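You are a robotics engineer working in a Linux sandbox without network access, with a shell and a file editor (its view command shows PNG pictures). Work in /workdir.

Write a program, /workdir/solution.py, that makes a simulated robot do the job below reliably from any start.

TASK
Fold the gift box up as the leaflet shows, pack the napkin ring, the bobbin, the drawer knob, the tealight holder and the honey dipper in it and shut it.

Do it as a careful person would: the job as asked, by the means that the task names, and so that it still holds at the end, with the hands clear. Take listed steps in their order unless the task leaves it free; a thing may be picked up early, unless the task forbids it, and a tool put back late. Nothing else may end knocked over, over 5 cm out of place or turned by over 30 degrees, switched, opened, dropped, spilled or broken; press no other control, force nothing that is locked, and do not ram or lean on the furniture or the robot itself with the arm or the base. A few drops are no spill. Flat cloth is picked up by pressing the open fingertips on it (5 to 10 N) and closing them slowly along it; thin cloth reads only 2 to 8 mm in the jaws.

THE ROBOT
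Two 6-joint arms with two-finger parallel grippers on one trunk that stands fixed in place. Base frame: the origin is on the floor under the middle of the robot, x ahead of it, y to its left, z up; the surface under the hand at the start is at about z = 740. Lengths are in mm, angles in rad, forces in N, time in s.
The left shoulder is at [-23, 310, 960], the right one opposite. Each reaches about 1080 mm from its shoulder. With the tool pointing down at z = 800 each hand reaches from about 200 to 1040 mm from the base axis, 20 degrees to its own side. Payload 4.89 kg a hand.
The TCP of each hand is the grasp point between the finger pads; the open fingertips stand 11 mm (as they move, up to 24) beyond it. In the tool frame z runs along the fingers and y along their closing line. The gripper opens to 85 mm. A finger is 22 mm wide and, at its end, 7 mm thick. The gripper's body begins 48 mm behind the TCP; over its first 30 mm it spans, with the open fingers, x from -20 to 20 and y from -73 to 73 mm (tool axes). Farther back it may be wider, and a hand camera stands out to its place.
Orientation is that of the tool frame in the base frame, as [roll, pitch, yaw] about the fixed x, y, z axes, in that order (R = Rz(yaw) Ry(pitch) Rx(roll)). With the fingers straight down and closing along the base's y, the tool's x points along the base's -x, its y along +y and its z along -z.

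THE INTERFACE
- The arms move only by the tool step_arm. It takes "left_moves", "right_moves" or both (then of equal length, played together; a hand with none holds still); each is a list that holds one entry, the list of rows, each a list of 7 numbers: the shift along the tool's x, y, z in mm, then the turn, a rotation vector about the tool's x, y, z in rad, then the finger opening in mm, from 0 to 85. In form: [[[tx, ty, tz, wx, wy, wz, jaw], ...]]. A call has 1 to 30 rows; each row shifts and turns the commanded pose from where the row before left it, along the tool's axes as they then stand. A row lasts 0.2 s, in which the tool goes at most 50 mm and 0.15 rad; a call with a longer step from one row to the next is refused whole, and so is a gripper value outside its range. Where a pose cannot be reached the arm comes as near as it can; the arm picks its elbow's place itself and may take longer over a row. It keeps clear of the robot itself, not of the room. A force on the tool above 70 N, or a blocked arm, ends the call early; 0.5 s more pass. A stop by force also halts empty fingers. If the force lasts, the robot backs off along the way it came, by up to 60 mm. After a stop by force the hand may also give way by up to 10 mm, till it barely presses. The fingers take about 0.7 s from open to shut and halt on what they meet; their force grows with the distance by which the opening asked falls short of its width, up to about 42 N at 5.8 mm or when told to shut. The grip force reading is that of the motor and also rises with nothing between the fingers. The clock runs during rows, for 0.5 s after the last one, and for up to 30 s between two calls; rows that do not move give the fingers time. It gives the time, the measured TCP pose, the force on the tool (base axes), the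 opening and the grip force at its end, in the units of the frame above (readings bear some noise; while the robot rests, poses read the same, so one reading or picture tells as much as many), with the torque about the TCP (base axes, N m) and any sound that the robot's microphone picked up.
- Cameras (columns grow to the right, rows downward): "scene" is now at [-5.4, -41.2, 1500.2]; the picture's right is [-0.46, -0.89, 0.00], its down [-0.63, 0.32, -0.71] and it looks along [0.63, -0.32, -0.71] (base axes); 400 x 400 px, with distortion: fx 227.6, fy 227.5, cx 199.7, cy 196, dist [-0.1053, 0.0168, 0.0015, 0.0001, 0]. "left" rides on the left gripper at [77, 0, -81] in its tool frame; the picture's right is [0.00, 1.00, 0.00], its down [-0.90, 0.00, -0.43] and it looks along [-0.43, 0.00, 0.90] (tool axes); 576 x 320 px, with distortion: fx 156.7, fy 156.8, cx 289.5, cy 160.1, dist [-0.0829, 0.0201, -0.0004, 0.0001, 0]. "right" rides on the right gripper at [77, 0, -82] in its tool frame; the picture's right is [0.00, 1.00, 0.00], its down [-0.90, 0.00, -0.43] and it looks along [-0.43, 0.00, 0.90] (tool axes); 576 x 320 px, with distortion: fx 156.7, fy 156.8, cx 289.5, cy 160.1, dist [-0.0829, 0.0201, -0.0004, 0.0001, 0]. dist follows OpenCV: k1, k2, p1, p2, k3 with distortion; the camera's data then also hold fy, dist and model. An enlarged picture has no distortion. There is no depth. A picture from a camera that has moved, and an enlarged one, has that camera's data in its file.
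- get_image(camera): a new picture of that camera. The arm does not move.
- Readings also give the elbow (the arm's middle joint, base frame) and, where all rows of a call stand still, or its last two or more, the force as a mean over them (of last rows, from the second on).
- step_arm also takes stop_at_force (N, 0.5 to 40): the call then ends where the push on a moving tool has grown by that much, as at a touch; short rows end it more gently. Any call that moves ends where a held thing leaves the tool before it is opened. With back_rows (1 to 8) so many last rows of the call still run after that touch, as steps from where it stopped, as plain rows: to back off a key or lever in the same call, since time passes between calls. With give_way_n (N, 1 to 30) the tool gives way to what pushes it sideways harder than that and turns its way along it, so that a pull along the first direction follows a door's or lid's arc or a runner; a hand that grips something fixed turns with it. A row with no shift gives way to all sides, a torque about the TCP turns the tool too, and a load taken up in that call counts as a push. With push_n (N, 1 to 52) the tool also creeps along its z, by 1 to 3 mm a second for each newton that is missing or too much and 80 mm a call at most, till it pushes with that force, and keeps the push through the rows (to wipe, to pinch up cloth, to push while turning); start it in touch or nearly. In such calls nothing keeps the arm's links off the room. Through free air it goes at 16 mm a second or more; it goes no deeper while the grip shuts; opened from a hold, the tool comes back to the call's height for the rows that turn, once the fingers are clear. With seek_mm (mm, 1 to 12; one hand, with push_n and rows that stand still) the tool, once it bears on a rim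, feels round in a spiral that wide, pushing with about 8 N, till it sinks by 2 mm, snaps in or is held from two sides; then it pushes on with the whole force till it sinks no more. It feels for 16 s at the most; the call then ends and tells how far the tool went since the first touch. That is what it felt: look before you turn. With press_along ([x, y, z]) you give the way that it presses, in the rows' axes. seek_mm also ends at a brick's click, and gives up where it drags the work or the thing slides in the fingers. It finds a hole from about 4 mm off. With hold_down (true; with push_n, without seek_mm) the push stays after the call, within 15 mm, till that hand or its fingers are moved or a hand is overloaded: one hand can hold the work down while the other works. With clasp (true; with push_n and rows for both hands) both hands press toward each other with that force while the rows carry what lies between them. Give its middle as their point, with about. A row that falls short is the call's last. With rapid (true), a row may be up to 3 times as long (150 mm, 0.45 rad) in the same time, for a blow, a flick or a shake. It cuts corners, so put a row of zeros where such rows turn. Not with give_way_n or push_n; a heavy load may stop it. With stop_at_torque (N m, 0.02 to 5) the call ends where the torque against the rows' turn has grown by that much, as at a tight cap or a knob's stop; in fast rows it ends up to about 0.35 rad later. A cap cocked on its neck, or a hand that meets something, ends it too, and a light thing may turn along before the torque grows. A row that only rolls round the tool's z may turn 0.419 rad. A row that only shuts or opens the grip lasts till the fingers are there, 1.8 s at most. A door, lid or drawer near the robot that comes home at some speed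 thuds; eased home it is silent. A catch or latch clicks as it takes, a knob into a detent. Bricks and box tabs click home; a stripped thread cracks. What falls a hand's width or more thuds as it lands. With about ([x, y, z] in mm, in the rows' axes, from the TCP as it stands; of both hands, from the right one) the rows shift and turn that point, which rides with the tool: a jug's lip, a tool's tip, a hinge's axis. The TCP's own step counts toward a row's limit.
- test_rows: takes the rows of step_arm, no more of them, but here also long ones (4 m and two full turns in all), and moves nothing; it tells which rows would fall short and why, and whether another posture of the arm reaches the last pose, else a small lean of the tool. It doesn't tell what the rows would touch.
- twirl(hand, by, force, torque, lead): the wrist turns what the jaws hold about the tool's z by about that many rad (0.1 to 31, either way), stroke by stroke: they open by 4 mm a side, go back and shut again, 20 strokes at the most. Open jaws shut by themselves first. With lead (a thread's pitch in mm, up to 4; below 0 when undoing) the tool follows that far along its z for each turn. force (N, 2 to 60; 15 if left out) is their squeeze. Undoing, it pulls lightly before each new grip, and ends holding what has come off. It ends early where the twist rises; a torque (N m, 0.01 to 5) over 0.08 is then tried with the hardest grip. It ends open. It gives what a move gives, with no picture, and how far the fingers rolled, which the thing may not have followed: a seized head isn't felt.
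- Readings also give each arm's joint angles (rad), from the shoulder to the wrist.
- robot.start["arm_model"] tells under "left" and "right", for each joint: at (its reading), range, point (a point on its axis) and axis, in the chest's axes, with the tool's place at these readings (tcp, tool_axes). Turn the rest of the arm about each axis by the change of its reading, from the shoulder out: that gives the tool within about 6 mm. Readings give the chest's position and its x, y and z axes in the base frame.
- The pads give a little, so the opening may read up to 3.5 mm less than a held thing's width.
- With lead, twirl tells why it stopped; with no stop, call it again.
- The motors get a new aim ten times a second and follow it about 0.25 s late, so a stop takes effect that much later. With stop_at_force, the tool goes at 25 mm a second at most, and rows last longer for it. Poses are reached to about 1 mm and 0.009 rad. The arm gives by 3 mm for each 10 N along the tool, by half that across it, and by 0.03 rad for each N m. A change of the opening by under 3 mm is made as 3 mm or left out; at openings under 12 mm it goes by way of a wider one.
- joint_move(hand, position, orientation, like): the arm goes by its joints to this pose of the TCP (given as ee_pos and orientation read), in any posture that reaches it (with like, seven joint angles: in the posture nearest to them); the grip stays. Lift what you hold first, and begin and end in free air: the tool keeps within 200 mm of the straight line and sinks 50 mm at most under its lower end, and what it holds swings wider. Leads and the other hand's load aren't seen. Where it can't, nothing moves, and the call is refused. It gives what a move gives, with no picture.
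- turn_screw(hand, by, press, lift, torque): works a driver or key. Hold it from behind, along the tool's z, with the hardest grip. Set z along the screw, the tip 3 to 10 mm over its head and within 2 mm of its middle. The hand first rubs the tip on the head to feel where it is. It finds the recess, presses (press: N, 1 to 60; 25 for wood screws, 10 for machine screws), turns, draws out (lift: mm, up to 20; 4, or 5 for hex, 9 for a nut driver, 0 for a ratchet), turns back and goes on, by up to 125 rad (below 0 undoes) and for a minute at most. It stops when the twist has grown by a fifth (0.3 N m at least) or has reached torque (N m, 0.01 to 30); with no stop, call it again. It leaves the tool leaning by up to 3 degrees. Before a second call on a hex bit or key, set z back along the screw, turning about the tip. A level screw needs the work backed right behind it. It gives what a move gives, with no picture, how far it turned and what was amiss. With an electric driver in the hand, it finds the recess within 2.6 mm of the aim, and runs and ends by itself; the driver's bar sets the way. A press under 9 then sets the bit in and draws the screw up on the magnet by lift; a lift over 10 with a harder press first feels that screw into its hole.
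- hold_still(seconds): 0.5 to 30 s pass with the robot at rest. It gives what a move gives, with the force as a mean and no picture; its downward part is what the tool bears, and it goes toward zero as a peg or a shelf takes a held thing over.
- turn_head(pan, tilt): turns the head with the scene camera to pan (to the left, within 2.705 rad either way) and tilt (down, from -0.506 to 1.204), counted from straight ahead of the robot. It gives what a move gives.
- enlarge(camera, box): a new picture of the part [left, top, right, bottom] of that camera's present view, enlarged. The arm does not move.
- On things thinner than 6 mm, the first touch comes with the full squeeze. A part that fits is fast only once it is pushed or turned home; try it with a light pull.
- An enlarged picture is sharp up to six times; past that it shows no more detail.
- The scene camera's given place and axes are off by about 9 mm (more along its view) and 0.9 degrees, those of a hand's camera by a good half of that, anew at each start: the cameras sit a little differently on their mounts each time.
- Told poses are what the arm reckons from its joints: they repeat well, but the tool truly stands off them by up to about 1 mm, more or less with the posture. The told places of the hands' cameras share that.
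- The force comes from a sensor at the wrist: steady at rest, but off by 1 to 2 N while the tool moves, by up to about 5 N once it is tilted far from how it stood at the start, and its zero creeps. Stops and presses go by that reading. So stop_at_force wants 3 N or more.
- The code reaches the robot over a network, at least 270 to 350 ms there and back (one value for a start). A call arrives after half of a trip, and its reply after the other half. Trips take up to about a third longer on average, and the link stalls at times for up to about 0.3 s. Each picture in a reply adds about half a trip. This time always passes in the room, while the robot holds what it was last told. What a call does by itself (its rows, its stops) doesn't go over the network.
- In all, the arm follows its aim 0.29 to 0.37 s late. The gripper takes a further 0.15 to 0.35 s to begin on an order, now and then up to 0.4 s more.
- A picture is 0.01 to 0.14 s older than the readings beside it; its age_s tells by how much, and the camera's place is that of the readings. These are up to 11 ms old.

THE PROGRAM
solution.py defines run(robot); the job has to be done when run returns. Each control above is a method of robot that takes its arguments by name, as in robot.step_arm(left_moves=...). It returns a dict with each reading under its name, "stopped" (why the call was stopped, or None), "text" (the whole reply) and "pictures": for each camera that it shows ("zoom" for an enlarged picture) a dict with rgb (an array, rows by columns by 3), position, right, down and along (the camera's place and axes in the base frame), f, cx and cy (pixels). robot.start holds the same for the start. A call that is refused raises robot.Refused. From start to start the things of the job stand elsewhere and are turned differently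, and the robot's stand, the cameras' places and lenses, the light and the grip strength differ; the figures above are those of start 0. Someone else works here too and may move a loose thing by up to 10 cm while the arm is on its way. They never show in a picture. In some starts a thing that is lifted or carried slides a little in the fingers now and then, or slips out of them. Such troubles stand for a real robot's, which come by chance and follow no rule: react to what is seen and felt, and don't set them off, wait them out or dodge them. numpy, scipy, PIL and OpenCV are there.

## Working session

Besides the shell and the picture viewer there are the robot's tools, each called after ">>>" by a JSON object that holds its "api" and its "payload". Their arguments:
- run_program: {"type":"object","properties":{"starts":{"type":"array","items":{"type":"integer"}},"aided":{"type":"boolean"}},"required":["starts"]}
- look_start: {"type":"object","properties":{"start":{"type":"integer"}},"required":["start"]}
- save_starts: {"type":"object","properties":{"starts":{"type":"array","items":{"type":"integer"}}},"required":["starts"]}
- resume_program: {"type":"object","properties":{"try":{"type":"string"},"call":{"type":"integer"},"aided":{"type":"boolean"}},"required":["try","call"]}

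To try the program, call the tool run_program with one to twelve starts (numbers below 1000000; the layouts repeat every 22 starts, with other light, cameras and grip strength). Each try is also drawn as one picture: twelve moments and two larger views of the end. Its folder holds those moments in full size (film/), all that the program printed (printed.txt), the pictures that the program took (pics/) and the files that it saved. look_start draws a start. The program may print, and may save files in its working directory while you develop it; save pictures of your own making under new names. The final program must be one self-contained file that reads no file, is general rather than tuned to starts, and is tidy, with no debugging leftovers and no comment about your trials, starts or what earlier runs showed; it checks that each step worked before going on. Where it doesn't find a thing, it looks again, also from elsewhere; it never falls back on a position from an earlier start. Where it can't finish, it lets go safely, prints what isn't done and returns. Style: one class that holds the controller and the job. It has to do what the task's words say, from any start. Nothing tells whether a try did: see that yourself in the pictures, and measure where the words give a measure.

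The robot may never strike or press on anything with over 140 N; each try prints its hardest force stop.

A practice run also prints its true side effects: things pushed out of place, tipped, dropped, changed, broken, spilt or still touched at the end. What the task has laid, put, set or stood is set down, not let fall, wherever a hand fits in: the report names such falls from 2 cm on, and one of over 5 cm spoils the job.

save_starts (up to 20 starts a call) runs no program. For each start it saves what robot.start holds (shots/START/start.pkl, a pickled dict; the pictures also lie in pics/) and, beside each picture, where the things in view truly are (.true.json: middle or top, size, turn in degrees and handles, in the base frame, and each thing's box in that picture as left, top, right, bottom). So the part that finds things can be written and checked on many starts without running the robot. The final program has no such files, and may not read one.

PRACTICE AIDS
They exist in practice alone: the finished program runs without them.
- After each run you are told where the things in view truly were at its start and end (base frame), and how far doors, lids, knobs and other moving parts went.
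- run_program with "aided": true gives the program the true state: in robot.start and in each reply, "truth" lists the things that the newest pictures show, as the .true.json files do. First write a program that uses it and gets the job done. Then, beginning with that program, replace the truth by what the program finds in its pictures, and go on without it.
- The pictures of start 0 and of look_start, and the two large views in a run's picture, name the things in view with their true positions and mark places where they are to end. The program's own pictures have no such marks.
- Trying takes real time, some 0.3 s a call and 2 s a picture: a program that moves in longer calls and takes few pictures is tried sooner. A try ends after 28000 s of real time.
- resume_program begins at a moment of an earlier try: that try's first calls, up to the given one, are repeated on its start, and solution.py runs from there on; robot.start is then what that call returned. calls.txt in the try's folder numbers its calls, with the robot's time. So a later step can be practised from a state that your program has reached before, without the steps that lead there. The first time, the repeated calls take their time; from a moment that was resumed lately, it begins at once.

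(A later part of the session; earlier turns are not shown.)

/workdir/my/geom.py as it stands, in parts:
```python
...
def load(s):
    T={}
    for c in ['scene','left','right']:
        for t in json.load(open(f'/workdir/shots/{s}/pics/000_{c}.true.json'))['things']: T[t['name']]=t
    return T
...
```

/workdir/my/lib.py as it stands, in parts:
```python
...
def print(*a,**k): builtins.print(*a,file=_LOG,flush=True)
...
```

```bash
cd /workdir; cat src/b_motion.py; cat src/c_fold.py
```

```text
class GiftBoxJob:
    """The controller of both arms, what it knows of the table, and the job."""

    def __init__(self, robot):
        self.robot = robot
        self.reading = robot.start
        self.aim = {hand: self.pose(hand) for hand in HANDS}
        self.holder = None
        self.table = 740.0
        self.origin, self.axes = np.zeros(3), np.eye(3)
        self.folds = dict.fromkeys(PANELS, 0.0)
        self.edge = None
        self.things = []

    # ----- readings and moves -----

    def pose(self, hand):
        axes = Rotation.from_euler("xyz", self.reading[hand + "_orientation"]).as_matrix()
        return np.array(self.reading[hand + "_ee_pos"]), axes, float(np.clip(self.reading[hand + "_opening"], 0, 85))

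    def force(self, hand):
        return np.array(self.reading[hand + "_wrist_force"])

    def resync(self, hand):
        self.aim[hand] = (*self.pose(hand)[:2], self.aim[hand][2])

    def call(self, control, **arguments):
        reply = getattr(self.robot, control)(**arguments)
        if "left_ee_pos" in reply:
            self.reading = reply
        return reply

    def at(self, x, y, z):
        return self.origin + self.axes @ [x, y, z]

    def play(self, paths, **options):
        """Sends one row for each pose of each hand's path; returns why the robot stopped, if it did."""
        length = max(map(len, paths.values()))
        paths = {hand: path + path[-1:] * (length - len(path)) for hand, path in paths.items()}
        for first in range(0, length, 30):
            moves = {}
            for hand, path in paths.items():
                rows = []
                for pose in path[first:first + 30]:
                    place, axes, _ = self.aim[hand]
                    twist = Rotation.from_matrix(axes.T @ pose[1]).as_rotvec()
                    rows.append([float(v) for v in (*(pose[0] - place) @ axes, *twist, pose[2])])
                    self.aim[hand] = pose
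                moves[hand + "_moves"] = [rows]
            if self.holder in paths:
                self.holder = None
            reply = self.call("step_arm", **moves, **options)
            short = re.search("out of reach|f[ae]ll short", reply["text"])
            if reply["stopped"] or short:
                for hand in paths:
                    self.resync(hand)
                if short:
                    raise Trouble("a hand could not reach its place")
                return reply["stopped"]
        return None

    def path(self, start, poses, step):
        """The poses with others between them, so that no row is longer than step."""
        path = []
        for pose in poses:
            twist = Rotation.from_matrix(start[1].T @ pose[1]).as_rotvec()
            rows = max(1, int(np.ceil(max(np.linalg.norm(pose[0] - start[0]) / step, np.linalg.norm(twist) / 0.14))))
            for k in np.arange(1, rows + 1) / rows:
                path.append((start[0] + k * (pose[0] - start[0]),
                             start[1] @ Rotation.from_rotvec(k * twist).as_matrix(), pose[2]))
            start = pose
        return path

    def stroke(self, hand, *legs, **options):
        """Moves a hand along legs, each the longest row and then the poses to go through."""
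        path, start = [], self.aim[hand]
        for step, *poses in legs:
            path += self.path(start, poses, step)
            start = path[-1]
        return self.play({hand: path}, **options)

    # ----- keeping clear -----

    def obstacles(self, *states):
        """Capsules along the edges of the raised panels, as they are and in further states of the folds."""
        ends = [np.zeros((2, 3))]
        for state in ({}, *states):
            frames = panel_frames({**self.folds, **state})
            for name in PANELS:
                corners = outline_of(name, frames)
                if corners[:, 2].max() > 8:
                    corners = corners @ self.axes.T + self.origin
                    ends += list(np.stack([corners, np.roll(corners, 1, 0)], 1))
                    if name == "lid":
                        ends += [corners[[0, 2]], corners[[1, 3]]]
        return np.unique(np.round(ends), axis=0)

    def room(self, q, ends, obstacles=None):
        """How far each posture stays from joint stops, the arm itself, its stand, the table and what is on it."""
        low = ends[..., 2] - RADII[:, None]
        stand = np.maximum(ends[..., 0] - RADII[:, None] - 160, low - 797)
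        rooms = [400 * np.minimum(q - JOINT_LOW, JOINT_HIGH - q).min(1), 100 * q[:, 2] - 10,
                 stand[:, 3:].min((1, 2)), low[:, :FINGERS - 2].min((1, 2)) - self.table,
                 gaps(ends[:, 6:11], RADII[6:11], ends[:, [0, 1, 3]], RADII[[0, 1, 3]])]
        if self.edge is not None:
            depth = ends @ self.edge[0] - self.edge[1]
            rooms.append((360 + 0.3 * (ends[..., 2] - self.table) - depth - RADII[:, None])[:, 3:].min((1, 2)) + self.beside_leaflet)
        if obstacles is not None:
            rooms.append(gaps(ends[:, GRIPPER:], RADII[GRIPPER:], obstacles, np.full(len(obstacles), 2.0)))
        return np.nan_to_num(np.min(rooms, 0), nan=-99)

    def course(self, hand, stops, jaw):
        """Joint angles and shapes, row by row, through joint-space stops, easing in and out of each leg."""
        rows = []
        for a, b in zip(stops, stops[1:]):
            tcp, axes, _ = arm_shape(hand, np.linspace(a, b, 9))
            twist = Rotation.from_matrix(axes[:-1].transpose(0, 2, 1) @ axes[1:]).magnitude().max()
            span = 8 * max(np.linalg.norm(np.diff(tcp, axis=0), axis=1).max() / 100, twist / 0.42)
            count = int(np.ceil(max(1.25 * span, np.sqrt(4 * span), 1)))
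            speed = np.minimum(1, 5 * np.minimum(np.arange(count) + 0.5, np.arange(count)[::-1] + 0.5) / count)
            rows += list(a + np.outer(np.cumsum(speed) / speed.sum(), b - a))
        return np.array(rows)

    def is_free(self, courses, standing, jaws, obstacles):
        """Whether the hands can follow these courses at the same time while the rest stand as given."""
        length = max(map(len, courses.values()))
        shapes, least = {}, []
        for hand in HANDS:
            q = np.vstack([standing[hand], *courses.get(hand, [])])
            q = np.column_stack([np.interp(np.arange(0, length + 0.1, 1 / 3), range(len(q)), c) for c in q.T])
            shapes[hand] = arm_shape(hand, q, jaws[hand])[2]
            if hand in courses:
                tips = shapes[hand][:, FINGERS:, 0, 2].min(1) - self.table - 45
                least.append(np.minimum(self.room(q, shapes[hand], obstacles), tips))
        least.append(gaps(shapes["left"], RADII, shapes["right"], RADII))
        return all(room.min() >= min(14, room[0] - 2, room[-1] - 2) for room in least)

    def route(self, hand, standing, goal, jaws, obstacles):
        """A free course for one hand, straight or by way of one other posture."""
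        start = standing[hand]
        middle = (start + goal) / 2
        ways = [[start, goal]]
        for back, pan, blend in itertools.product((0.2, 0.45, 0.8), (0, -0.3, -0.7, 0.3), (middle, start, goal)):
            ways.append([start, np.r_[(middle + [pan, -back, 0.3 * back, -0.7 * back, 0, 0])[:5], blend[5]], goal])
        for way in ways:
            course = self.course(hand, way, jaws[hand])
            if self.is_free({hand: course}, standing, jaws, obstacles):
                return course
        return None

    def resting(self, hand):
        """A pose high on the hand's own side, out of the other hand's way and of the head's sight."""
        return np.array([400, -560.0 * SIDE[hand], 1060]), tool_axes(-UP, y=Y), self.aim[hand][2]

    def travel(self, goals):
        """Takes hands through free air to their goal poses, together where they can."""
        if self.holder in goals:
            self.let_go()
        obstacles = self.obstacles()
        jaws = {hand: max(self.aim[hand][2], goals.get(hand, self.aim[hand])[2]) for hand in HANDS}
        start = {hand: joints_for(hand, [self.pose(hand)])[0] for hand in HANDS}
        ends = {hand: joints_for(hand, [pose])[0] for hand, pose in goals.items()}
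        if any(np.isnan(q).any() for q in ends.values()):
            raise Trouble("a place is out of reach")
        stages = [{hand: self.course(hand, [start[hand], q], jaws[hand]) for hand, q in ends.items()}]
        if not self.is_free(stages[0], start, jaws, obstacles):
            orders = [[(hand, ends[hand]) for hand in order] for order in itertools.permutations(ends)]
            for hand in HANDS:
                if hand != self.holder and OTHER[hand] in ends:
                    aside = (hand, joints_for(hand, [self.resting(hand)])[0])
                    orders.append([aside, (OTHER[hand], ends[OTHER[hand]]), (hand, ends.get(hand, aside[1]))])
            for order in orders:
                standing, stages = dict(start), []
                for hand, q in order:
                    course = self.route(hand, standing, q, jaws, obstacles)
                    if course is None:
                        break
                    stages.append({hand: course})
                    standing[hand] = q
                else:
                    break
            else:
                raise Trouble("there is no free way for the arms")
        for stage in stages:
            paths = {}
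            for hand, course in stage.items():
                tcp, axes, _ = arm_shape(hand, np.vstack([course, course[-1]]))
                paths[hand] = [(*pose, goals.get(hand, self.aim[hand])[2]) for pose in zip(tcp, axes)]
            stop = self.play(paths, rapid=True)
            if stop:
                raise Trouble("a move was stopped: " + stop)
            for hand in stage:
                if np.linalg.norm(self.pose(hand)[0] - self.aim[hand][0]) > 2:
                    self.resync(hand)

    # ----- one hand holds, the other works -----

    def hover(self, pose, height=75):
        """The pose lifted until the fingertips are that high over the table."""
        tip = pose[0][2] + tip_length(pose[2]) * pose[1][2, 2] - (11 * abs(pose[1][2, 0]) + (7 + pose[2] / 2) * abs(pose[1][2, 1]))
        return raised(pose, max(0, self.table + height - tip))

    def let_go(self):
        hand = self.holder
        if hand:
            self.resync(hand)
            self.stroke(hand, (30, raised(self.hover(self.aim[hand]), 10)))
            self.resync(hand)

    def press(self, hand, force):
        place, axes, jaw = self.aim[hand]
        self.play({hand: [self.aim[hand]] * 3}, push_n=force, hold_down=True, press_along=[float(v) for v in -UP @ axes])
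        self.resync(hand)
        self.holder = hand
        if self.force(hand)[2] < 0.5 * force - 4:
            raise Trouble("the holding hand found nothing to press on")

    def holds(self, spots, headings=range(0, 360, 20), tilts=(25, 35, 45)):
        return [touching(self.at(*spot), leaning(self.axes @ [cos(heading), sin(heading), 0], tilt, spin))
                for spot, heading, tilt, spin in itertools.product(spots, headings, tilts, (0, 35, -35, 90, -90, 180))]

    def plan(self, ways, holds, sweeps=(), hands=HANDS):
        """Chooses a way to work (a list of poses), the hand for it, and a pose in which the other holds."""
        best, obstacles = (0, None), self.obstacles(*sweeps)
        for hand in hands:
            other = OTHER[hand]
            now = {h: joints_for(h, [self.pose(h)])[0] for h in HANDS}
            works = []
            for index, way in enumerate(ways):
                q = joints_for(hand, way)
                shape = arm_shape(hand, q, [pose[2] for pose in way])[2]
                room = self.room(q, shape).min() - 100 * (np.ptp(q[:, 5]) > 2)
                if room > 0:
                    works.append((index, shape, room, np.abs(q[0] - now[hand]).max()))
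            if not works:
                continue
            options = list(holds)
            if self.holder == other and min(np.linalg.norm(self.spot - self.contact(p)) for p in holds) < 12:
                options.append(self.pose(other)[:2] + (0,))
            q, q_above = joints_for(other, options), joints_for(other, [self.hover(p, 85) for p in options])
            shape, above = arm_shape(other, q)[2], arm_shape(other, q_above)[2]
            room = np.minimum(self.room(q, shape), self.room(q_above, above))
            keep = np.flatnonzero(room > 0)
            if not len(keep):
                continue
            room = np.minimum(room[keep], self.room(q[keep], shape[keep], obstacles) + 8)
            effort = np.where(keep < len(holds), 3 + np.abs(q[keep] - now[other]).max(1), 0)
            for index, work, work_room, work_effort in works:
                apart = gaps(shape[keep, None], RADII, work[None], RADII).min(1) - 6
                apart = np.minimum(apart, gaps(above[keep], RADII, work[:1], RADII) - 6)
                least = np.minimum(np.minimum(room, apart), work_room)
                score = np.where(least > 0, np.minimum(least, 24) + 20 - effort - work_effort, 0)
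                if score.max() > best[0]:
                    k = keep[score.argmax()]
                    best = (score.max(), (hand, index, options[k] if k < len(holds) else None))
                    self.note = least[score.argmax()]
        if best[1] is None:
            raise Trouble("the two hands find no room to work together")
        return best[1]

    @staticmethod
    def contact(pose):
        """Where shut fingers in this pose touch a level face."""
        return 2 * pose[0] - touching(pose[0], pose[1])[0]

    def set_up(self, ways, spots, force, sweeps=(), **limits):
        """Puts one hand down on the box and the other at the first pose of a way; returns that hand and way."""
        hand, index, hold = self.plan(ways, self.holds(spots, **limits), sweeps)
        other, goals = OTHER[hand], {hand: ways[index][0]}
        if hold:
            goals[other] = self.hover(hold, 85)
        self.travel(goals)
        if hold:
            self.stroke(other, (40, raised(hold, 14)), (10, raised(hold, 2)))
            self.spot = self.contact(hold)
        if hold or self.force(other)[2] < force - 8:
            self.press(other, force)
        return hand, index

    # ----- folding -----

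    def crease(self, name, along=0.0):
        """A point of a panel's crease, the way the panel lies when unfolded and the way it folds to."""
        parent, point, way, _ = PANELS[name]
        rotation, shift = panel_frames(self.folds)[parent]
        point = np.array([point[0] + along * abs(way[1]), point[1] + along * abs(way[0]), CARD / 2])
        return self.at(*(rotation @ point + shift)), self.axes @ rotation @ [*way, 0], self.axes @ rotation @ UP

    @staticmethod
    def pushing(crease, radius, angles, axes, gap=0.0):
        """Poses in which shut fingers bear on a panel's outer face as it stands at these angles."""
        point, out, up = crease
        normals = [cos(a) * up - sin(a) * out for a in angles]
        return [touching(point + radius * (cos(a) * out + sin(a) * up) - (CARD / 2 + gap) * normal, axes, normal)
                for a, normal in zip(angles, normals)]

    def prise(self, hand, crease, width, axes, push):
        """Lifts a flat panel off the table by friction on its edge and leaves it standing a little way up."""
        point, out, _ = crease

        def beside(far, high):
            return point + out * (far + 11) + UP * (high + TIP), axes, 0
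        self.stroke(hand, (40, beside(width + 7, 12)), (8, beside(width + 7, 3)))
        if not self.stroke(hand, (1.5, beside(width + 7, -8)), stop_at_force=3):
            raise Trouble("the fingers did not find the table")
        floor = self.pose(hand)[0][2] - TIP - point[2] - 0.6
        self.stroke(hand, (3, beside(width + 7, floor), beside(width - push / 3, floor)))
        short = push / 3 + np.clip((push - self.force(hand) @ out) / 2, -5, 8)
        self.stroke(hand, (2, beside(width - short, floor)))
        self.S('push')
        error = (self.pose(hand)[0] - point) @ out - 9 - width
        point, short = point + error * out, short + error
        arc = [beside((width - short) * cos(a), floor + (width - 0.7 * short) * sin(a))
               for a in (2, 4, 7, 10, 13, 16, 19, 22, 26, 30, 35, 40)]
        self.stroke(hand, (20, *arc))
        self.S('t40')
        return self.force(hand) @ out > 0.25 * push, (point, out, UP)

    def fold_flat_panel(self, name, width, radius, top, spots, push=23, along=0.0):
        """Raises a panel that lies on the table and folds it over to the angle top."""
        crease = point, out, _ = self.crease(name, along)
        turns = [tool_axes(-UP, x=k * out) for k in (1, -1)]
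        ways = [[self.hover(edge), edge, *self.pushing(crease, radius, (90, top), axes)]
                for axes in turns for edge in [(point + out * (width + 18) + TIP * UP, axes, 0)]]
        hand, index = self.set_up(ways, spots, min(50, 1.8 * push), [{name: 90}, {name: 140}])
        axes = turns[index]
        lifted, crease = self.prise(hand, crease, width, axes, push)
        point = crease[0]

        def beside(far, high):
            return point + out * (far + 11) + UP * (high + TIP), axes, 0
        if not lifted:
            raise Trouble("slipped")
        under = [beside(width * cos(a) - 5, width * (sin(a) - 0.3)) for a in (19, 28, 37, 46, 55)]
        self.stroke(hand, (12, beside(0.77 * width + 3, 0.55 * width), beside(width + 4, 0.3 * width), beside(width + 4, 1)),
                    (6, *under), (8, beside(0.3 * width, 0.85 * radius), *self.pushing(crease, radius, [*range(90, top, 11), top], axes)))
        self.finish_fold(hand, name, crease, radius, top, axes)
        return hand

    def finish_fold(self, hand, name, crease, radius, top, axes):
        self.S('top')
        back = self.pushing(crease, radius, range(top - 20, 70, -20), axes)
        self.stroke(hand, (16, *back), (30, self.hover(back[-1], 90)))
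        self.S('back')
        self.folds.update(self.true)

    def fold_overhanging_panel(self, name, width, radius, top, spots, along=0.0):
        """Folds a panel that stands out over the table's edge, from below."""
        crease = point, out, _ = self.crease(name, along)
        turns = [leaning(out, 35, spin) for spin in (180, 0, 90, -90)]
        starts = [touching(point + out * (width + 16) - 14 * UP, axes, UP - out) for axes in turns]
        ways = [[self.hover(start), *self.pushing(crease, radius, (60, top - 15), axes)] for start, axes in zip(starts, turns)]
        hand, index = self.set_up(ways, spots, 25, [{name: 90}, {name: 140}])
        axes, start = turns[index], starts[index]
        self.stroke(hand, (35, start), (10, (start[0] - 24 * out, axes, 0)),
                    (8, *self.pushing(crease, radius, [*range(0, top, 11), top], axes)))
        self.finish_fold(hand, name, crease, radius, top, axes)
        return hand

    def fold_ear(self, name, top, spots):
        point, out, inward = self.crease(name)
        crease = np.r_[point[:2], self.table + 20], out, unit(inward * [1, 1, 0])
        first = int(min(self.folds[name], 0)) - 18
        turns = [tool_axes(-UP, x=k * out) for k in (1, -1)]
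        ways = [[self.hover(way[0]), *way] for axes in turns for way in [self.pushing(crease, 38, (first, 90, top), axes)]]
        hand, index = self.set_up(ways, spots, 20, [{name: 90}, {name: 140}])
        self.stroke(hand, (30, ways[index][1]), (14, *self.pushing(crease, 38, [*range(first, top, 18), top], turns[index])))
        self.finish_fold(hand, name, crease, 38, top, turns[index])
        return hand
```

```bash
cd /workdir; cat src/dev.py; cat src/x2.py; cat my/show.sh my/z.py my/sheet.py
```

```text
import builtins, pickle, time
np.set_printoptions(precision=1,suppress=True,linewidth=220)
_LOG=open('log.txt','w')
def log(*a): builtins.print(*a,file=_LOG,flush=True)
SHORT={n:''.join(w[0] for w in n.split()).upper() if ' ' in n else n for n in PANELS}
SHORT.update({'lid flap':'flap','right lid wing':'RW','left lid wing':'LW'})
class Dev(GiftBoxJob):
    beside_leaflet=0
    def __init__(s,robot):
        s.truth={}; s.true={}; s.t0=time.process_time(); super().__init__(robot); s.take(robot.start)
    def take(s,r):
        for t in r.get('truth') or []:
            s.truth[t['name']]=t
            if 'now' in t: s.true[t['name'][9:]]=t['now']
    def call(s,control,**a):
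        r=super().call(control,**a); s.take(r)
        ex=[l[:300] for l in r['text'].split('\n') if l and not l.startswith(('left_','right_','chest','head','time_s','left joints','right joints'))]
        if ex and control=='step_arm' and 'the force on the tool changed' not in ex[0]: log('   !',r.get('time_s'),*ex)
        return r
    def S(s,tag):
        o=['%-9s'%tag,s.reading['time_s']]
        for h in HANDS: o+=[h[0].upper(),(s.pose(h)[0]-s.origin)@s.axes,'F',s.force(h)@s.axes,'j%.0f'%s.reading[h+'_opening']]
        t=s.truth.get('gift box')
        if t: o+=['box',((t['centre']-s.origin)@s.axes)[:2],t['yaw'],t['tilt'],' '.join('%s=%.0f'%(SHORT[k],v) for k,v in s.true.items() if abs(v)>1)]
        log(*o)
    def truepose(s,r):
        T={t['name']:t for t in r['truth']}; g=T.get('gift box') or s.truth['gift box']
        F=panel_frames(s.true); P=[(0,0)]; Q=[g['centre'][:2]]
        PIV={'left side':(-96.5,0),'right side':(96.5,0),'back wall':(0,101.7),'front wall':(0,-101.7),'lid':(0,149.6),'lid flap':(0,342.6),'left lid wing':(-92,246.5),'right lid wing':(92,246.5),'wall top':(0,-149.5),'inner wall':(0,-156.2)}
        for n,p in PIV.items():
            if 'gift box '+n in T: R,t=F[n]; P.append((R@[*p,1.5]+t)[:2]); Q.append(T['gift box '+n]['pivot'][:2])
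        P=np.array(P,float);Q=np.array(Q,float); a=g['yaw']
        if len(P)>=3:
            p=P-P.mean(0);q=Q-Q.mean(0); a=np.degrees(np.arctan2((p[:,0]*q[:,1]-p[:,1]*q[:,0]).sum(),(p*q).sum()))
        B=turn(UP,a); return np.r_[Q.mean(0)-B[:2,:2]@P.mean(0),740],B
    def fix(s,cam='scene'):
        r=s.call('get_image',camera=cam); s.cam=r['pictures'][cam]
        s.origin,s.axes=s.truepose(r); s.folds.update(s.true)
    def shot(s,P,half=40):
        if not hasattr(s,'scene'): s.scene=s.call('get_image',camera='scene')['pictures']['scene']
        c=s.scene; d=P-c['position']; x,y=d@c['right']/(d@c['along']),d@c['down']/(d@c['along']); g=1-.1*(x*x+y*y)
        u,v=c['cx']+c['f']*x*g,c['cy']+c['f']*y*g
        s.call('enlarge',camera='scene',box=[int(k) for k in np.clip([u-half,v-half,u+half,v+half],0,400)])
    def plan(s,*a,**k):
        t=time.process_time(); r=super().plan(*a,**k)
        d='keep'
        if r[2]:
            z=r[2][1][:,2]@s.axes; d='spot %s az %.0f tilt %.0f'%((s.contact(r[2])-s.origin)@s.axes,np.degrees(np.arctan2(-z[1],-z[0]))%360,np.degrees(np.arccos(-z[2])))
        log('plan',r[0],r[1],d,'room %.0f'%s.note,'cpu %.2f'%(time.process_time()-t)); return r
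    def travel(s,goals):
        t=s.reading['time_s']; super().travel(goals); log('   travel',*goals,'%.1fs'%(s.reading['time_s']-t),*[s.pose(h)[0]-goals[h][0] for h in goals])
def run(robot):
    s=Dev(robot); h='right'
    s.origin,s.axes=np.array([521.,-107.5,740]),turn(UP,-1.05); s.edge=(X,410.)
    s.folds.update({'right side':88,'left side':88,'right front ear':90,'left front ear':90,'right back ear':-40,'left back ear':-40,'front wall':90,'wall top':60,'inner wall':120})
    s.aim[h]=(*s.aim[h][:2],7); s.aim['left']=(*s.aim['left'][:2],0); s.holder='left'; s.spot=s.at(0,80,3)
    _,_,hold=s.plan([[s.aim[h]]],s.holds([(70,-95,58),(-70,-95,58),(82,-95,58)],headings=(0,20,40,140,160,180)),hands=[h])
    s.travel({'left':s.hover(hold,100)}); s.stroke('left',(15,raised(hold,2)))
    p,R,_=s.aim[h]
    s.stroke(h,(10,(p,R,18),(p,R,18),(p,R,11.5),(p,R,11.5),(p,R,11.5))); s.S('light'); log(s.reading['right_finger_force'])
    for f in (25,40,52):
        s.press('left',f); s.S('press%d'%f)
    for k in range(8):
        if s.force('left')[2]>63: break
        s.stroke('left',(1,raised(s.aim['left'],-1.5),raised(s.aim['left'],-1.5))); s.S('more')
    s.stroke(h,(10,(p,R,0),(p,R,0),(p,R,0))); s.S('hard')
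    s.stroke(h,(2,(p-12*UP,R,0))); s.S('pull')
    s.aim[h]=(p-12*UP,R,0)
    s.shot(s.at(0,-100,20),25)
    s.stroke('left',(20,raised(s.aim['left'],60))); s.resync('left'); s.S('leftoff')
    p,R,_=s.aim[h]
    s.stroke(h,(10,(p,R,30),(p,R,30),(p,R,30))); s.S('open')
    if s.true['inner wall']+s.true['wall top']<172: return
    s.stroke(h,(30,(p+UP*80,R,30))); s.S('off')
    s.travel({h:s.resting(h)}); s.fix(); s.shot(s.at(0,-100,20),25); s.S('parked')
    if s.true['front wall']<80: return
    base=[(0,0,3),(0,-20,3),(-30,0,3),(30,0,3)]
    s.fold_ear('right back ear',165,base); s.fold_ear('left back ear',165,base)
    s.fix('left')
    s.fold_flat_panel('right lid wing',38,29,185,[(-30,250,3),(-50,250,3),(-10,250,3)],push=28)
    s.fix('left')
    s.fold_flat_panel('lid flap',39.4,29,185,[(0,240,3),(0,210,3),(-20,220,3)],push=28)
    s.fix('left')
    s.fold_overhanging_panel('left lid wing',38,29,185,[(20,250,3),(0,230,3),(20,280,3)])
    s.let_go(); s.travel({h:s.resting(h) for h in HANDS}); s.fix(); s.shot(s.at(0,120,20),70); s.S('end')
#!/bin/bash
d=$(ls -d /workdir/runs/* | tail -1); cat $d/log.txt | cut -c1-${2:-260} | tail -${1:-70}; tail -5 $d/printed.txt
import sys,glob,cv2,numpy as np
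# z.py pattern cols width [run]
run=sorted(glob.glob('/workdir/runs/*'))[-1] if len(sys.argv)<5 else glob.glob('/workdir/runs/'+sys.argv[4]+'*')[0]
f=sorted(glob.glob(run+'/pics/*'+sys.argv[1]+'.png')); n=int(sys.argv[2]); W=int(sys.argv[3]); l=[]
for x in f:
    im=cv2.imread(x); k=W/im.shape[1]; im=cv2.resize(im,None,fx=k,fy=k,interpolation=cv2.INTER_CUBIC if k>1 else cv2.INTER_AREA)[:, :W]
    cv2.putText(im,x.split('/')[-1][:-4],(4,16),0,.5,(0,0,255),1); l.append(im)
rows=[]
for i in range(0,len(l),n):
    r=l[i:i+n]; H=max(x.shape[0] for x in r); o=np.zeros((H,W*n,3),'u1')
    for k,x in enumerate(r): o[:x.shape[0],k*W:k*W+x.shape[1]]=x
    rows.append(o)
cv2.imwrite('/workdir/my/a.png',np.vstack(rows)); print(run,len(f))
import sys,glob,cv2,numpy as np
# sheet.py run first last [cols] [size]
run=sorted(glob.glob('/workdir/runs/*'))[-1] if sys.argv[1]=='-' else glob.glob('/workdir/runs/'+sys.argv[1]+'*')[0]
f=sorted(glob.glob(run+'/pics/*.png'))
a,b=int(sys.argv[2]),int(sys.argv[3]); n=int(sys.argv[4]) if len(sys.argv)>4 else 3; W=int(sys.argv[5]) if len(sys.argv)>5 else 560
f=[x for x in f if a<=int(x.split('/')[-1][:3])<=b]
l=[]
for x in f:
    im=cv2.imread(x); k=W/im.shape[1]; im=cv2.resize(im,None,fx=k,fy=k,interpolation=cv2.INTER_CUBIC if k>1 else cv2.INTER_AREA)[:, :W]
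    cv2.putText(im,x.split('/')[-1][:-4],(4,16),0,.5,(0,0,255),1); l.append(im)
rows=[]
for i in range(0,len(l),n):
    r=l[i:i+n]; H=max(x.shape[0] for x in r); o=np.zeros((H,W*n,3),'u1')
    for k,x in enumerate(r): o[:x.shape[0],k*W:k*W+x.shape[1]]=x
    rows.append(o)
cv2.imwrite('/workdir/my/a.png',np.vstack(rows)); print(run,len(f))
```

```bash
cd /workdir; cat my/j.py; ls runs; my/show.sh 60 300; cat src/x1.py
```

```text
class J:
    def __init__(s,robot):
        s.b=Bot(robot); s.robot=robot
    def fix(s,**k): s.c,s.B=truebox(s.b,**k); print('box',s.c,np.degrees(np.arctan2(s.B[1,0],s.B[0,0])))
    def W(s,x,y,z): return s.c+s.B@[x,y,z]
    def S(s,t): both(s.b,t,s.c,s.B)
    def travel(s,h,p,R,j=0,z=900):
        b=s.b; q,Q=b.cmd[h]
        if q[2]<z: b.one(h,[([q[0],q[1],z],)]); b.cmd[h]=b.pose(h)
        b.jm(h,[p[0],p[1],max(p[2],z)],R)
        b.one(h,[(p,R,j)])
    def hold(s,h,x,y,az,tilt,force=30,z=3,spins=(0,25,-25,45,-45,90,-90,180)):
        b=s.b
        for sp in spins:
            R=lean(s.B,az,tilt,sp); p=tcp(s.W(x,y,z+5),R)
            if feasible(h,p,R) and feasible(h,p+UP*150,R) and abs(ik(h,p,R)[5])<2.9: break
        print('spin',sp)
        s.travel(h,p,R); press(b,h,R,force,hold_down=True); b.cmd[h]=b.pose(h); s.S('hold')
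    def park(s,h):
        b=s.b; q,Q=b.cmd[h]
        if q[2]<900: b.one(h,[([q[0],q[1],900],)])
        b.jm(h,[430,480,1080] if h=='left' else [450,-480,1080],DOWN)
    def lift(s,h,H,o,w,top,r=36,pre=7,edge=23):
        b=s.b; R=frame(-UP,x=o); R=spun(h,H+o*w+UP*24,R)
        at=lambda x,z:H+o*(x+11)+UP*(z+23.8)
        s.travel(h,at(w+6,3),R); b.one(h,[(at(w+6,-6),)],step=1.5,stop_at_force=3)
        z0=b.pose(h)[0][2]-23.8-H[2]-0.6; print('z0',z0)
        b.one(h,[(at(w+6,z0),),(at(w-pre,z0),)],step=3)
        pre+=(edge-b.force(h)@o)/2.0
        b.one(h,[(at(w-pre,z0),)],step=2); s.S('push')
        x=(b.pose(h)[0]-H)@o-11+2; H=H+o*(x-w); pre=pre+x-w; print('shift',x-w,'pre',pre)
        b.one(h,[(at((w-pre)*np.cos(rad(t)),z0+(w-pre*.7)*np.sin(rad(t))),) for t in (2,4,7,10,13,16,19,22,26,30,35,40)],step=20); s.S('t40')
        assert b.force(h)@o>5
        b.one(h,[(at(w*.77+3,w*.55),),(at(w+4,w*.3),),(at(w+4,1),)],step=10); s.S('rest')
        b.one(h,[(at(w*np.cos(rad(t))-5,w*(np.sin(rad(t))-.3)),) for t in (19,25,31,37,43,49,55)],step=4); s.S('t55')
        face=lambda t:at(r*np.cos(rad(t))+1.5*np.sin(rad(t)),r*np.sin(rad(t))-1.5*np.cos(rad(t)))
        b.one(h,[(at(w*.3,r*.85),)]+[(face(t),) for t in [*range(90,top,10),top]],step=5); s.S('top')
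        b.one(h,[(face(t),) for t in range(top-15,70,-15)]+[(at(w*.4,80),)],step=14); s.S('back')
    def under(s,h,H,o,w,top,r=38):
        b=s.b; az=np.degrees(np.arctan2(o@s.B[:,1],o@s.B[:,0])); R=lean(s.B,az,35,180)
        at=lambda x,z:H+o*x+UP*z-R[:,2]*23.8+R[:,0]*11
        s.travel(h,at(w+16,-16),R); b.one(h,[(at(w-8,-16),)],step=5); s.S('under')
        def face(t):
            e=o*np.cos(rad(t))+UP*np.sin(rad(t)); n=-o*np.sin(rad(t))+UP*np.cos(rad(t))
            if t<150: return H+e*r-n*1.5-R[:,2]*23.8+R[:,0]*11
            return H+e*r-n*1.5-R[:,2]*23.8+R[:,0]*11*max(-1,1-(t-120)/10)
        b.one(h,[(face(t),) for t in [*range(0,top,10),top]],step=6); s.S('top')
        b.one(h,[(face(t),) for t in range(top-15,70,-15)]+[(at(w*.4,80),)],step=14); s.S('back')
    def ear(s,h,sx,sy,top,r=38,t0=-55):
        b=s.b; B=s.B; H=s.W(sx*96.5,sy*98,20); e0=sy*B[:,1]; n0=-sx*B[:,0]
        R=spun(h,H+UP*24,frame(-UP,x=B[:,1]))
        def face(t,gap=0):
            e=e0*np.cos(rad(t))+n0*np.sin(rad(t)); n=n0*np.cos(rad(t))-e0*np.sin(rad(t))
            corner=11*np.sign(n@R[:,0])*R[:,0]*min(1,abs(n@R[:,0])*3)+12*np.sign(n@R[:,1])*R[:,1]*min(1,abs(n@R[:,1])*3)
            return H+e*r-n*(1.5+gap)-corner+UP*23.8
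        s.travel(h,face(t0,6),R,z=840)
        b.one(h,[(face(t),) for t in [*range(t0,top,15),top]],step=12); s.S('top')
        b.one(h,[(face(t),) for t in range(top-10,50,-15)],step=12); b.one(h,[(b.cmd[h][0]+60*UP,)]); s.S('back')

    def pinchlift(s,h,top=55):
        b=s.b; o=-s.B[:,1]; H=s.W(0,-101.7,1.5)
        R0=spun(h,H+UP*50,frame(-UP,y=o))
        def at(t,ln):
            T=rv(s.B[:,0]*rad(-ln)); apex=H+54.5*(o*np.cos(rad(t))+UP*np.sin(rad(t)))
            return apex+T@UP*(10+23.8),T@R0
        p,R=at(0,0); s.travel(h,p+o*3+UP*60,R,44,z=840); b.one(h,[(p+o*3,),(p,R,0),(None,),(None,),(None,)],step=15); s.S('pinch')
        b.one(h,[at(t,t*.3) for t in range(5,top+1,5)],step=10); s.S('up')
        b.one(h,[at(t,t*.3) for t in range(top-10,24,-10)],step=10)
        p,R=b.cmd[h]; b.one(h,[(p,R,40),(None,),(None,),(p-R[:,2]*60,)],step=20); s.S('off')
    def straddle(s,h):
        b=s.b; n=s.B[:,1]; H=s.W(0,-101.7,0)
        sg=np.sign(spun(h,H+UP*50,frame(-UP,y=n))[:,1]@n)
        def pose(u,z,phi,j):
            c=n*np.cos(rad(phi))+UP*np.sin(rad(phi)); zz=n*np.sin(rad(phi))-UP*np.cos(rad(phi))
            return H+n*u+UP*z+c*j/2-zz*tiplen(j),frame(zz,y=sg*c),j
        p,R,j=pose(-70,9,35,85); s.travel(h,p+UP*70,R,j,z=860); b.one(h,[(p,)],step=20); s.S('set')
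        b.one(h,[pose(-45,9,35,85),pose(-36,14,35,85),pose(-24,24,35,85),pose(-12,31,35,85),pose(-1,33,35,85)],step=6); s.S('wall')
        shot(b,s.W(0,-100,20),25)
        def roll(a,r=38):
            phi=min(35,max(0,33*(1-a/80))); u=4+r*np.cos(rad(a))+1.5*np.sin(rad(a)); z=51-r*np.sin(rad(a))+1.5*np.cos(rad(a))
            j=(u+1)/np.cos(rad(phi)); return pose(-1,z-j*np.sin(rad(phi)),phi,j)
        b.one(h,[pose(-1,36,35,70),pose(-1,38,35,55),roll(-15)],step=4); s.S('on')
        for A in([-5,5,15],[25,35,45],[55,65,72],[80]):
            b.one(h,[roll(a) for a in A],step=4); s.S('roll%d'%A[-1]); print(b.r[h+'_opening'],b.r[h+'_finger_force'])
        p,R,j=pose(-1.5,13,0,9.5); b.one(h,[(p,R,7),(None,),(None,)]); s.S('squeeze'); print(b.r[h+'_opening'],b.r[h+'_finger_force'])
        b.one(h,[(p-UP*5,R,7),(None,)],step=2); s.S('down')
        b.one(h,[(p,R,30),(None,),(None,)]); s.S('open')
        b.one(h,[(p+UP*70,R,30)]); s.S('off')
003_start5
004_start9
005_start9
006_start9
007_start9
008_start9
009_start9
010_start9
011_start9
012_start9
013_start15
014_start15
015_start9
016_start9
017_start15
018_start15
019_start15
020_start15
021_start15
022_start15
023_start15
024_start15
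025_start15
026_start15
027_start15
028_start15
029_start15
030_start15
031_start15
032_start15
plan right 0 spot [ 82. -95.  58.] az 40 tilt 45 room 16 cpu 0.05
   travel left 3.8s [-0.5 -0.3 -0.5]
light     252.6 L [ 87.8 -90.3  85.6] F [ 0.9 -0.3  1.1] j0 R [  0.4 -97.2  37.9] F [ 0.8  0.9 -0.1] j13 box [ 1.  -0.5] -1.0 0 IW=121 FW=90 WT=52 LFE=90 RFE=90 RBE=-41 LBE=-38 RS=88 LS=88
3.0
press25   254.1 L [ 87.8 -90.6  77.2] F [-2.  -0.5 14.3] j0 R [  0.4 -97.3  37.9] F [1.9 0.1 0. ] j13 box [ 1.  -0.5] -1.0 0 IW=121 FW=90 WT=53 LFE=90 RFE=90 RBE=-41 LBE=-38 RS=88 LS=88
   ! 255.5 stopped in row 3 (right hand): the held thing left the tool; the commanded pose is now the measured one
    s.press('left',f); s.S('press%d'%f)
    ~~~~~~~^^^^^^^^^^
  File "solution.py", line 405, in press
    raise Trouble("the holding hand found nothing to press on")
<run_path>.Trouble: the holding hand found nothing to press on
def run(robot):
    s=Dev(robot); h='right'
    s.origin,s.axes=np.array([521.,-107.5,740]),turn(UP,-1.05); s.edge=(X,410.)
    s.folds.update({'right side':88,'left side':88,'right front ear':90,'left front ear':90,'right back ear':-40,'left back ear':-40,'front wall':90,'wall top':60,'inner wall':120})
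    s.aim[h]=(*s.aim[h][:2],7); s.aim['left']=(*s.aim['left'][:2],0); s.holder='left'; s.spot=s.at(0,80,3)
    _,_,hold=s.plan([[s.aim[h]]],s.holds([(70,-97,58),(-70,-97,58),(82,-97,58)],headings=(0,20,40,140,160,180)),hands=[h])
    s.travel({'left':s.hover(hold,100)}); s.stroke('left',(15,raised(hold,2)))
    for f in (10,20,30,40,50):
        s.press('left',f); s.S('press%d'%f)
    s.shot(s.at(0,-100,20),25)
    s.stroke('left',(20,raised(s.aim['left'],60))); s.resync('left'); s.S('leftoff')
    p,R,_=s.aim[h]
    s.stroke(h,(10,(p,R,30),(p,R,30),(p,R,30)),(30,(p+UP*80,R,30))); s.S('off')
    s.travel({h:s.resting(h)}); s.fix(); s.shot(s.at(0,-100,20),25); s.S('parked')
    if s.true['front wall']<80: return
    base=[(0,0,3),(0,-20,3),(-30,0,3),(30,0,3)]
    s.fold_ear('right back ear',165,base); s.fold_ear('left back ear',165,base)
    s.fix('left')
    s.fold_flat_panel('right lid wing',38,29,185,[(-30,250,3),(-50,250,3),(-10,250,3)],push=28)
    s.fix('left')
    s.fold_flat_panel('lid flap',39.4,29,185,[(0,240,3),(0,210,3),(-20,220,3)],push=28)
    s.fix('left')
    s.fold_overhanging_panel('left lid wing',38,29,185,[(20,250,3),(0,230,3),(20,280,3)])
    s.let_go(); s.travel({h:s.resting(h) for h in HANDS}); s.fix(); s.shot(s.at(0,120,20),70); s.S('end')
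```

```bash
cd /workdir; cat runs/027_start15/log.txt | cut -c1-300; python3 - <<'E'
import json,glob
f=sorted(glob.glob('/workdir/shots/15/pics/*scene*.true.json'))
print(f)
for t in json.load(open(f[0])): print(t)
E
```

```text
box [ 520.5 -108.3  740. ] -0.994458809360053
top L [ 0.1 95.6 27.4] F [-1.2  1.9 24.5] R [ 63.5 -77.5  43.9] F [ 0.1 -0.7 -0.1] box [-0.5  0.3  1. ] -1.0 0 {'right back ear': -41.4, 'left back ear': -38.2, 'right side': 88.4, 'left side': 89.0, 'right front ear': 145.2}
back L [ 0.1 95.5 27.4] F [-0.5  2.2 24. ] R [  74.3 -126.7  104.1] F [ 0.4  0.3 -0.3] box [-0.5  0.3  1. ] -1.0 0 {'right back ear': -41.4, 'left back ear': -38.2, 'right side': 87.1, 'left side': 89.0, 'right front ear': 75.2}
top L [ 0.1 95.6 27.3] F [ 0.6  0.9 26.1] R [-63.8 -77.1  44.2] F [ 0.4 -0.3  0.2] box [-0.5  0.3  1. ] -1.0 0 {'right back ear': -41.4, 'left back ear': -38.2, 'right side': 87.1, 'left side': 85.4, 'right front ear': 75.2, 'left front ear': 143.9}
back L [ 0.1 95.6 27.4] F [ 1.3  0.9 23. ] R [ -74.8 -126.5  103.7] F [ 0.6  0.  -0.2] box [-0.5  0.3  1. ] -1.0 0 {'right back ear': -41.4, 'left back ear': -38.2, 'right side': 87.1, 'left side': 85.3, 'right front ear': 75.2, 'left front ear': 74.3}
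  stopped: stopped in row 5 (right hand): the force on the tool changed by as muc
z0 -1.9999999999999774
push L [ 0.5 96.8 27.2] F [-2.2  5.1 41.1] R [  -0.1 -211.8   24.3] F [  0.8 -21.4   2.4] box [0.5 1.3 1. ] -1.0 0 {'right back ear': -41.4, 'left back ear': -38.2, 'right side': 87.1, 'left side': 85.3, 'right front ear': 75.1, 'left front ear': 74.3}
shift -0.17918079306384982 pre 8.681818345959918
t40 L [ 0.7 98.1 27.1] F [-2.   8.  40.6] R [   0.3 -200.6   55.2] F [ -0.3 -18.2   7.9] box [0.5 2.3 1. ] -1.0 0 {'right back ear': -41.4, 'left back ear': -38.2, 'right side': 87.1, 'left side': 85.3, 'right front ear': 75.1, 'wall top': 15.1, 'inner wall': 24.2, 'left front ear': 74.2}
rest L [ 0.7 98.1 27.1] F [-2.4  7.1 41.3] R [  -0.5 -217.2   26.4] F [0.5 0.3 0.4] box [0.5 2.3 1. ] -1.0 0 {'right back ear': -41.4, 'left back ear': -38.2, 'right side': 87.1, 'left side': 85.3, 'right front ear': 75.1, 'wall top': 1.4, 'inner wall': 7.7, 'left front ear': 74.2}
t55 L [ 0.9 98.3 27.1] F [-1.6  7.7 40.6] R [   0.1 -189.    53.2] F [ 0.9 -5.6  2. ] box [0.5 2.3 1. ] -1.0 0 {'right back ear': -41.4, 'left back ear': -38.2, 'right side': 87.1, 'left side': 85.3, 'front wall': 2.1, 'right front ear': 75.1, 'wall top': 15.3, 'inner wall': 42.4, 'left front ear': 
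top L [ 0.9 98.2 27.1] F [-1.3  7.8 40.7] R [   0.2 -127.7   40.8] F [ 1.3 -2.3  2.3] box [0.5 2.3 1. ] -1.0 0 {'right back ear': -41.4, 'left back ear': -38.2, 'right side': 87.1, 'left side': 85.3, 'right front ear': 81.0, 'wall top': 13.3, 'inner wall': 148.9, 'left front ear': 81.0}
back L [ 1.  98.  27.1] F [-1.   6.7 40.3] R [  -0.5 -193.8  105.5] F [1.2 0.1 0.2] box [0.5 2.3 1. ] -1.0 0 {'right back ear': -41.4, 'left back ear': -38.2, 'right side': 87.1, 'left side': 85.3, 'right front ear': 81.0, 'wall top': 4.4, 'inner wall': 77.0, 'left front ear': 74.3}
pinch L [ 1.  96.5 27. ] F [-0.8  5.3 40.8] R [  -0.2 -155.8   35.8] F [1.8 1.8 0.7] box [0.5 0.3 1. ] -1.0 0 {'right back ear': -41.4, 'left back ear': -38.2, 'right side': 87.1, 'left side': 85.3, 'right front ear': 75.2, 'wall top': 4.8, 'inner wall': 85.0, 'left front ear': 74.3}
up L [ 1.  96.4 27. ] F [-0.7  5.  40.5] R [  -0.5 -124.    77.7] F [ 2.4 -4.5 -1.8] box [0.5 0.3 1. ] -1.0 0 {'right back ear': -41.4, 'left back ear': -38.2, 'right side': 82.7, 'left side': 85.3, 'front wall': 52.9, 'right front ear': 82.0, 'wall top': 3.8, 'inner wall': 50.0, 'left front ear': 8
off L [ 1.  96.2 27. ] F [-0.1  4.7 40.2] R [  -0.5 -139.2  117.8] F [ 0.3  0.1 -0.3] box [0.5 0.3 1. ] -1.0 0 {'right back ear': -41.4, 'left back ear': -38.2, 'right side': 82.7, 'left side': 85.3, 'front wall': 23.8, 'right front ear': 75.1, 'wall top': 3.8, 'inner wall': 69.1, 'left front ear': 
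set L [ 1.  96.1 27. ] F [-0.9  4.7 41.4] R [  -0.1 -142.7   42.8] F [1.  1.7 0.4] box [0.5 0.3 1. ] -1.0 0 {'right back ear': -41.4, 'left back ear': -38.2, 'right side': 82.7, 'left side': 85.3, 'front wall': 23.8, 'right front ear': 75.1, 'wall top': 3.8, 'inner wall': 69.1, 'left front ear': 74.
wall L [ 1.  96.1 27. ] F [-0.4  4.1 40.4] R [  0.  -75.1  67.2] F [ 0.6 -2.7  1.2] box [0.5 0.3 1. ] -1.0 0 {'right back ear': -41.4, 'left back ear': -38.2, 'right side': 82.7, 'left side': 79.0, 'front wall': 86.2, 'right front ear': 88.9, 'wall top': 3.8, 'inner wall': 69.1, 'left front ear': 88
  stopped: stopped in row 8 (right hand): the held thing left the tool; the comma
on L [ 1.  96.1 27. ] F [ 0.   4.7 40.2] R [  0.2 -93.8  66.4] F [ 1.3 -0.5  1.5] box [0.5 0.3 1. ] -1.0 0 {'right back ear': -41.4, 'left back ear': -38.2, 'right side': 83.3, 'left side': 79.0, 'front wall': 88.5, 'right front ear': 89.4, 'wall top': 3.6, 'inner wall': 78.4, 'left front ear': 89.2
roll15 L [ 1.  96.1 27. ] F [ 0.   4.2 40.4] R [ -0.3 -91.4  51.5] F [-0.4  1.8  3. ] box [0.5 0.3 1. ] -1.0 0 {'right back ear': -41.4, 'left back ear': -38.2, 'right side': 83.3, 'left side': 82.0, 'front wall': 86.8, 'right front ear': 89.1, 'wall top': 6.5, 'inner wall': 104.4, 'left front ear':
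47.6 1.6
roll45 L [ 1.  96.1 27. ] F [ 0.1  3.5 40.4] R [  0.4 -91.2  46.8] F [-1.9  1.5  8.8] box [0.5 0.3 1. ] -1.0 0 {'right back ear': -41.4, 'left back ear': -38.2, 'right side': 83.3, 'left side': 83.9, 'front wall': 89.8, 'right front ear': 89.6, 'wall top': 13.3, 'inner wall': 117.8, 'left front ear'
35.2 2.8
  stopped: stopped in row 2 (right hand): the held thing left the tool; the comma
roll72 L [ 1.  96.1 27. ] F [-0.1  3.2 40.5] R [  0.3 -91.4  45.8] F [-1.8 -4.   3.6] box [0.5 0.3 1. ] -1.0 0 {'right back ear': -41.4, 'left back ear': -38.2, 'right side': 83.3, 'left side': 84.8, 'front wall': 89.7, 'right front ear': 89.6, 'wall top': 20.6, 'inner wall': 119.9, 'left front ear'
30.4 22.8
roll80 L [ 1. 96. 27.] F [ 0.4  3.4 40.1] R [  0.  -92.9  42.8] F [-3.1  6.2 12.4] box [0.5 0.3 1. ] -1.0 0 {'right back ear': -41.4, 'left back ear': -38.2, 'right side': 83.3, 'left side': 86.4, 'front wall': 90.0, 'right front ear': 89.6, 'wall top': 34.9, 'inner wall': 122.9, 'left front ear': 8
20.8 18.5
squeeze L [ 1. 96. 27.] F [ 0.5  3.7 40.3] R [  0.3 -97.7  38.2] F [-0.4  0.4  4.9] box [0.5 0.3 1. ] -1.0 0 {'right back ear': -41.4, 'left back ear': -38.2, 'right side': 87.5, 'left side': 86.4, 'front wall': 90.6, 'right front ear': 90.0, 'wall top': 55.2, 'inner wall': 122.0, 'left front ear': 
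10.4 10.2
down L [ 1. 96. 27.] F [ 0.5  3.5 40.1] R [  0.7 -98.4  35.2] F [ 0.  -0.3  9.2] box [0.5 0.3 1. ] -1.0 0 {'right back ear': -41.4, 'left back ear': -38.2, 'right side': 87.7, 'left side': 86.4, 'front wall': 90.5, 'right front ear': 90.0, 'wall top': 59.0, 'inner wall': 120.3, 'left front ear': 90.
open L [ 1. 96. 27.] F [ 0.2  3.5 40.6] R [  0.3 -97.2  36.8] F [1.4 1.4 0.9] box [0.5 0.3 1. ] -1.0 0 {'right back ear': -41.4, 'left back ear': -38.2, 'right side': 87.8, 'left side': 86.4, 'front wall': 89.5, 'right front ear': 89.6, 'wall top': 44.0, 'inner wall': 117.3, 'left front ear': 89.6}
off L [ 1.1 96.  27. ] F [-1.4  4.7 40.1] R [  0.  -98.6 105.9] F [0.1 0.8 0. ] box [0.5 0.3 1. ] -1.0 0 {'right back ear': -41.4, 'left back ear': -38.2, 'right side': 87.8, 'left side': 86.4, 'front wall': 50.9, 'right front ear': 85.5, 'wall top': 29.0, 'inner wall': 78.0, 'left front ear': 85.5}
box [ 521.2 -107.3  740. ] -1.1250333821139797
['/workdir/shots/15/pics/000_scene.true.json']
time_s
things
```

```bash
cd /workdir; python3 - <<'E'
import json,glob
f=sorted(glob.glob('/workdir/shots/15/pics/*scene*.true.json'))
for t in json.load(open(f[0]))['things']: print(t)
E
ls runs/032_start15; cat runs/032_start15/calls.txt | tail -30 | cut -c1-200; ls runs/027_start15/pics | tail
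```

```text
{'name': 'gift box', 'centre': [572.0, -210.0, 741.0], 'size': [193.0, 203.0, 3.0], 'yaw': 2.0, 'tilt': 0, 'foot_top_z': [740.0, 743.0], 'box': [156, 212, 220, 263]}
{'name': 'napkin ring', 'centre': [588.0, -507.0, 751.0], 'size': [44.0, 44.0, 22.0], 'yaw': -19.0, 'tilt': 0, 'foot_top_z': [740.0, 762.0], 'box': [242, 206, 252, 215]}
{'name': 'gift box inside', 'top': [572.0, -208.0, 743.0], 'size': [166.0, 166.0], 'yaw': 2.0}
{'name': 'bobbin', 'centre': [582.0, -606.0, 752.0], 'size': [33.0, 33.0, 25.0], 'yaw': -6.0, 'tilt': 0, 'foot_top_z': [740.0, 765.0], 'box': [261, 200, 270, 208]}
{'name': 'drawer knob', 'centre': [480.0, -468.0, 752.0], 'size': [34.0, 33.0, 25.0], 'yaw': -158.0, 'tilt': 0, 'foot_top_z': [740.0, 765.0], 'box': [249, 225, 257, 233]}
{'name': 'tealight holder', 'centre': [787.0, -406.0, 751.0], 'size': [55.0, 55.0, 23.0], 'yaw': -83.0, 'tilt': 0, 'foot_top_z': [740.0, 763.0], 'box': [203, 185, 213, 195]}
{'name': 'honey dipper', 'centre': [879.0, -550.0, 751.0], 'size': [123.0, 23.0, 23.0], 'yaw': -16.0, 'tilt': 0, 'foot_top_z': [740.0, 763.0], 'box': [221, 165, 229, 182]}
{'name': 'gift box left front ear', 'centre': [457.0, -342.0, 741.0], 'handles': [[467.0, -364.0, 741.0]], 'moves': 'turns', 'axis': [-1.0, -0.04, 0.0], 'pivot': [455.0, -313.0, 741.0], 'now': -0.0, 'shut_open': [90.0, 0.0], 'box': [220, 239, 236, 253]}
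{'name': 'gift box back wall', 'centre': [567.0, -84.0, 741.0], 'moves': 'turns', 'axis': [1.0, 0.04, 0.0], 'pivot': [568.0, -108.0, 741.0], 'now': -0.0, 'shut_open': [90.0, 0.0], 'box': [146, 228, 172, 268]}
{'name': 'gift box lid', 'centre': [563.0, 36.0, 741.0], 'moves': 'turns', 'axis': [1.0, 0.04, 0.0], 'pivot': [566.0, -61.0, 741.0], 'now': 0.0, 'shut_open': [90.0, 0.0], 'box': [100, 231, 160, 289]}
{'name': 'gift box inner wall', 'centre': [579.0, -390.0, 741.0], 'handles': [[580.0, -406.0, 741.0]], 'moves': 'turns', 'axis': [-1.0, -0.04, 0.0], 'pivot': [578.0, -366.0, 741.0], 'now': 0.0, 'shut_open': [90.0, 0.0], 'box': [210, 206, 240, 237]}
{'name': 'gift box left lid wing', 'centre': [452.0, 35.0, 741.0], 'handles': [[438.0, 45.0, 741.0]], 'moves': 'turns', 'axis': [-0.04, 1.0, 0.0], 'pivot': [471.0, 33.0, 741.0], 'now': 0.0, 'shut_open': [90.0, 0.0], 'box': [109, 267, 159, 296]}
{'name': 'gift box left back ear', 'centre': [447.0, -90.0, 741.0], 'handles': [[456.0, -69.0, 741.0]], 'moves': 'turns', 'axis': [1.0, 0.04, 0.0], 'pivot': [447.0, -117.0, 741.0], 'now': 0.0, 'shut_open': [90.0, 0.0], 'box': [160, 263, 178, 276]}
{'name': 'gift box right lid wing', 'centre': [673.0, 44.0, 741.0], 'handles': [[686.0, 55.0, 741.0]], 'moves': 'turns', 'axis': [0.04, -1.0, 0.0], 'pivot': [654.0, 40.0, 741.0], 'now': 0.0, 'shut_open': [90.0, 0.0], 'box': [101, 229, 144, 248]}
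{'name': 'gift box right back ear', 'centre': [688.0, -80.0, 741.0], 'handles': [[683.0, -60.0, 741.0]], 'moves': 'turns', 'axis': [1.0, 0.04, 0.0], 'pivot': [690.0, -107.0, 741.0], 'now': 0.0, 'shut_open': [90.0, 0.0], 'box': [142, 220, 156, 232]}
{'name': 'gift box wall top', 'centre': [578.0, -363.0, 741.0], 'moves': 'turns', 'axis': [-1.0, -0.04, 0.0], 'pivot': [578.0, -359.0, 741.0], 'now': 0.0, 'shut_open': [90.0, 0.0], 'box': [209, 209, 232, 238]}
calls.txt
film
film.png
log.txt
printed.txt
solution.py
81 186.1 s step_arm
82 189.5 s step_arm
83 191.4 s step_arm
84 195.4 s step_arm
85 200.3 s step_arm
86 204.3 s step_arm
87 207.1 s joint_move
88 208.9 s step_arm
89 212.0 s step_arm
90 215.2 s step_arm
91 217.4 s step_arm
92 220.1 s step_arm
93 221.3 s step_arm
94 223.2 s joint_move
95 225.2 s step_arm
96 226.9 s step_arm
97 230.9 s step_arm
98 231.2 s enlarge
99 233.7 s step_arm
100 236.6 s step_arm
101 238.1 s step_arm
102 239.6 s step_arm
103 241.1 s step_arm
104 243.4 s step_arm
105 245.0 s step_arm
106 247.2 s step_arm
107 248.7 s step_arm
108 252.6 s step_arm
109 254.1 s step_arm
110 255.5 s step_arm
087_scene.json
087_scene.png
128_zoom.json
128_zoom.png
142_scene.json
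142_scene.png
143_zoom.json
143_zoom.png
```

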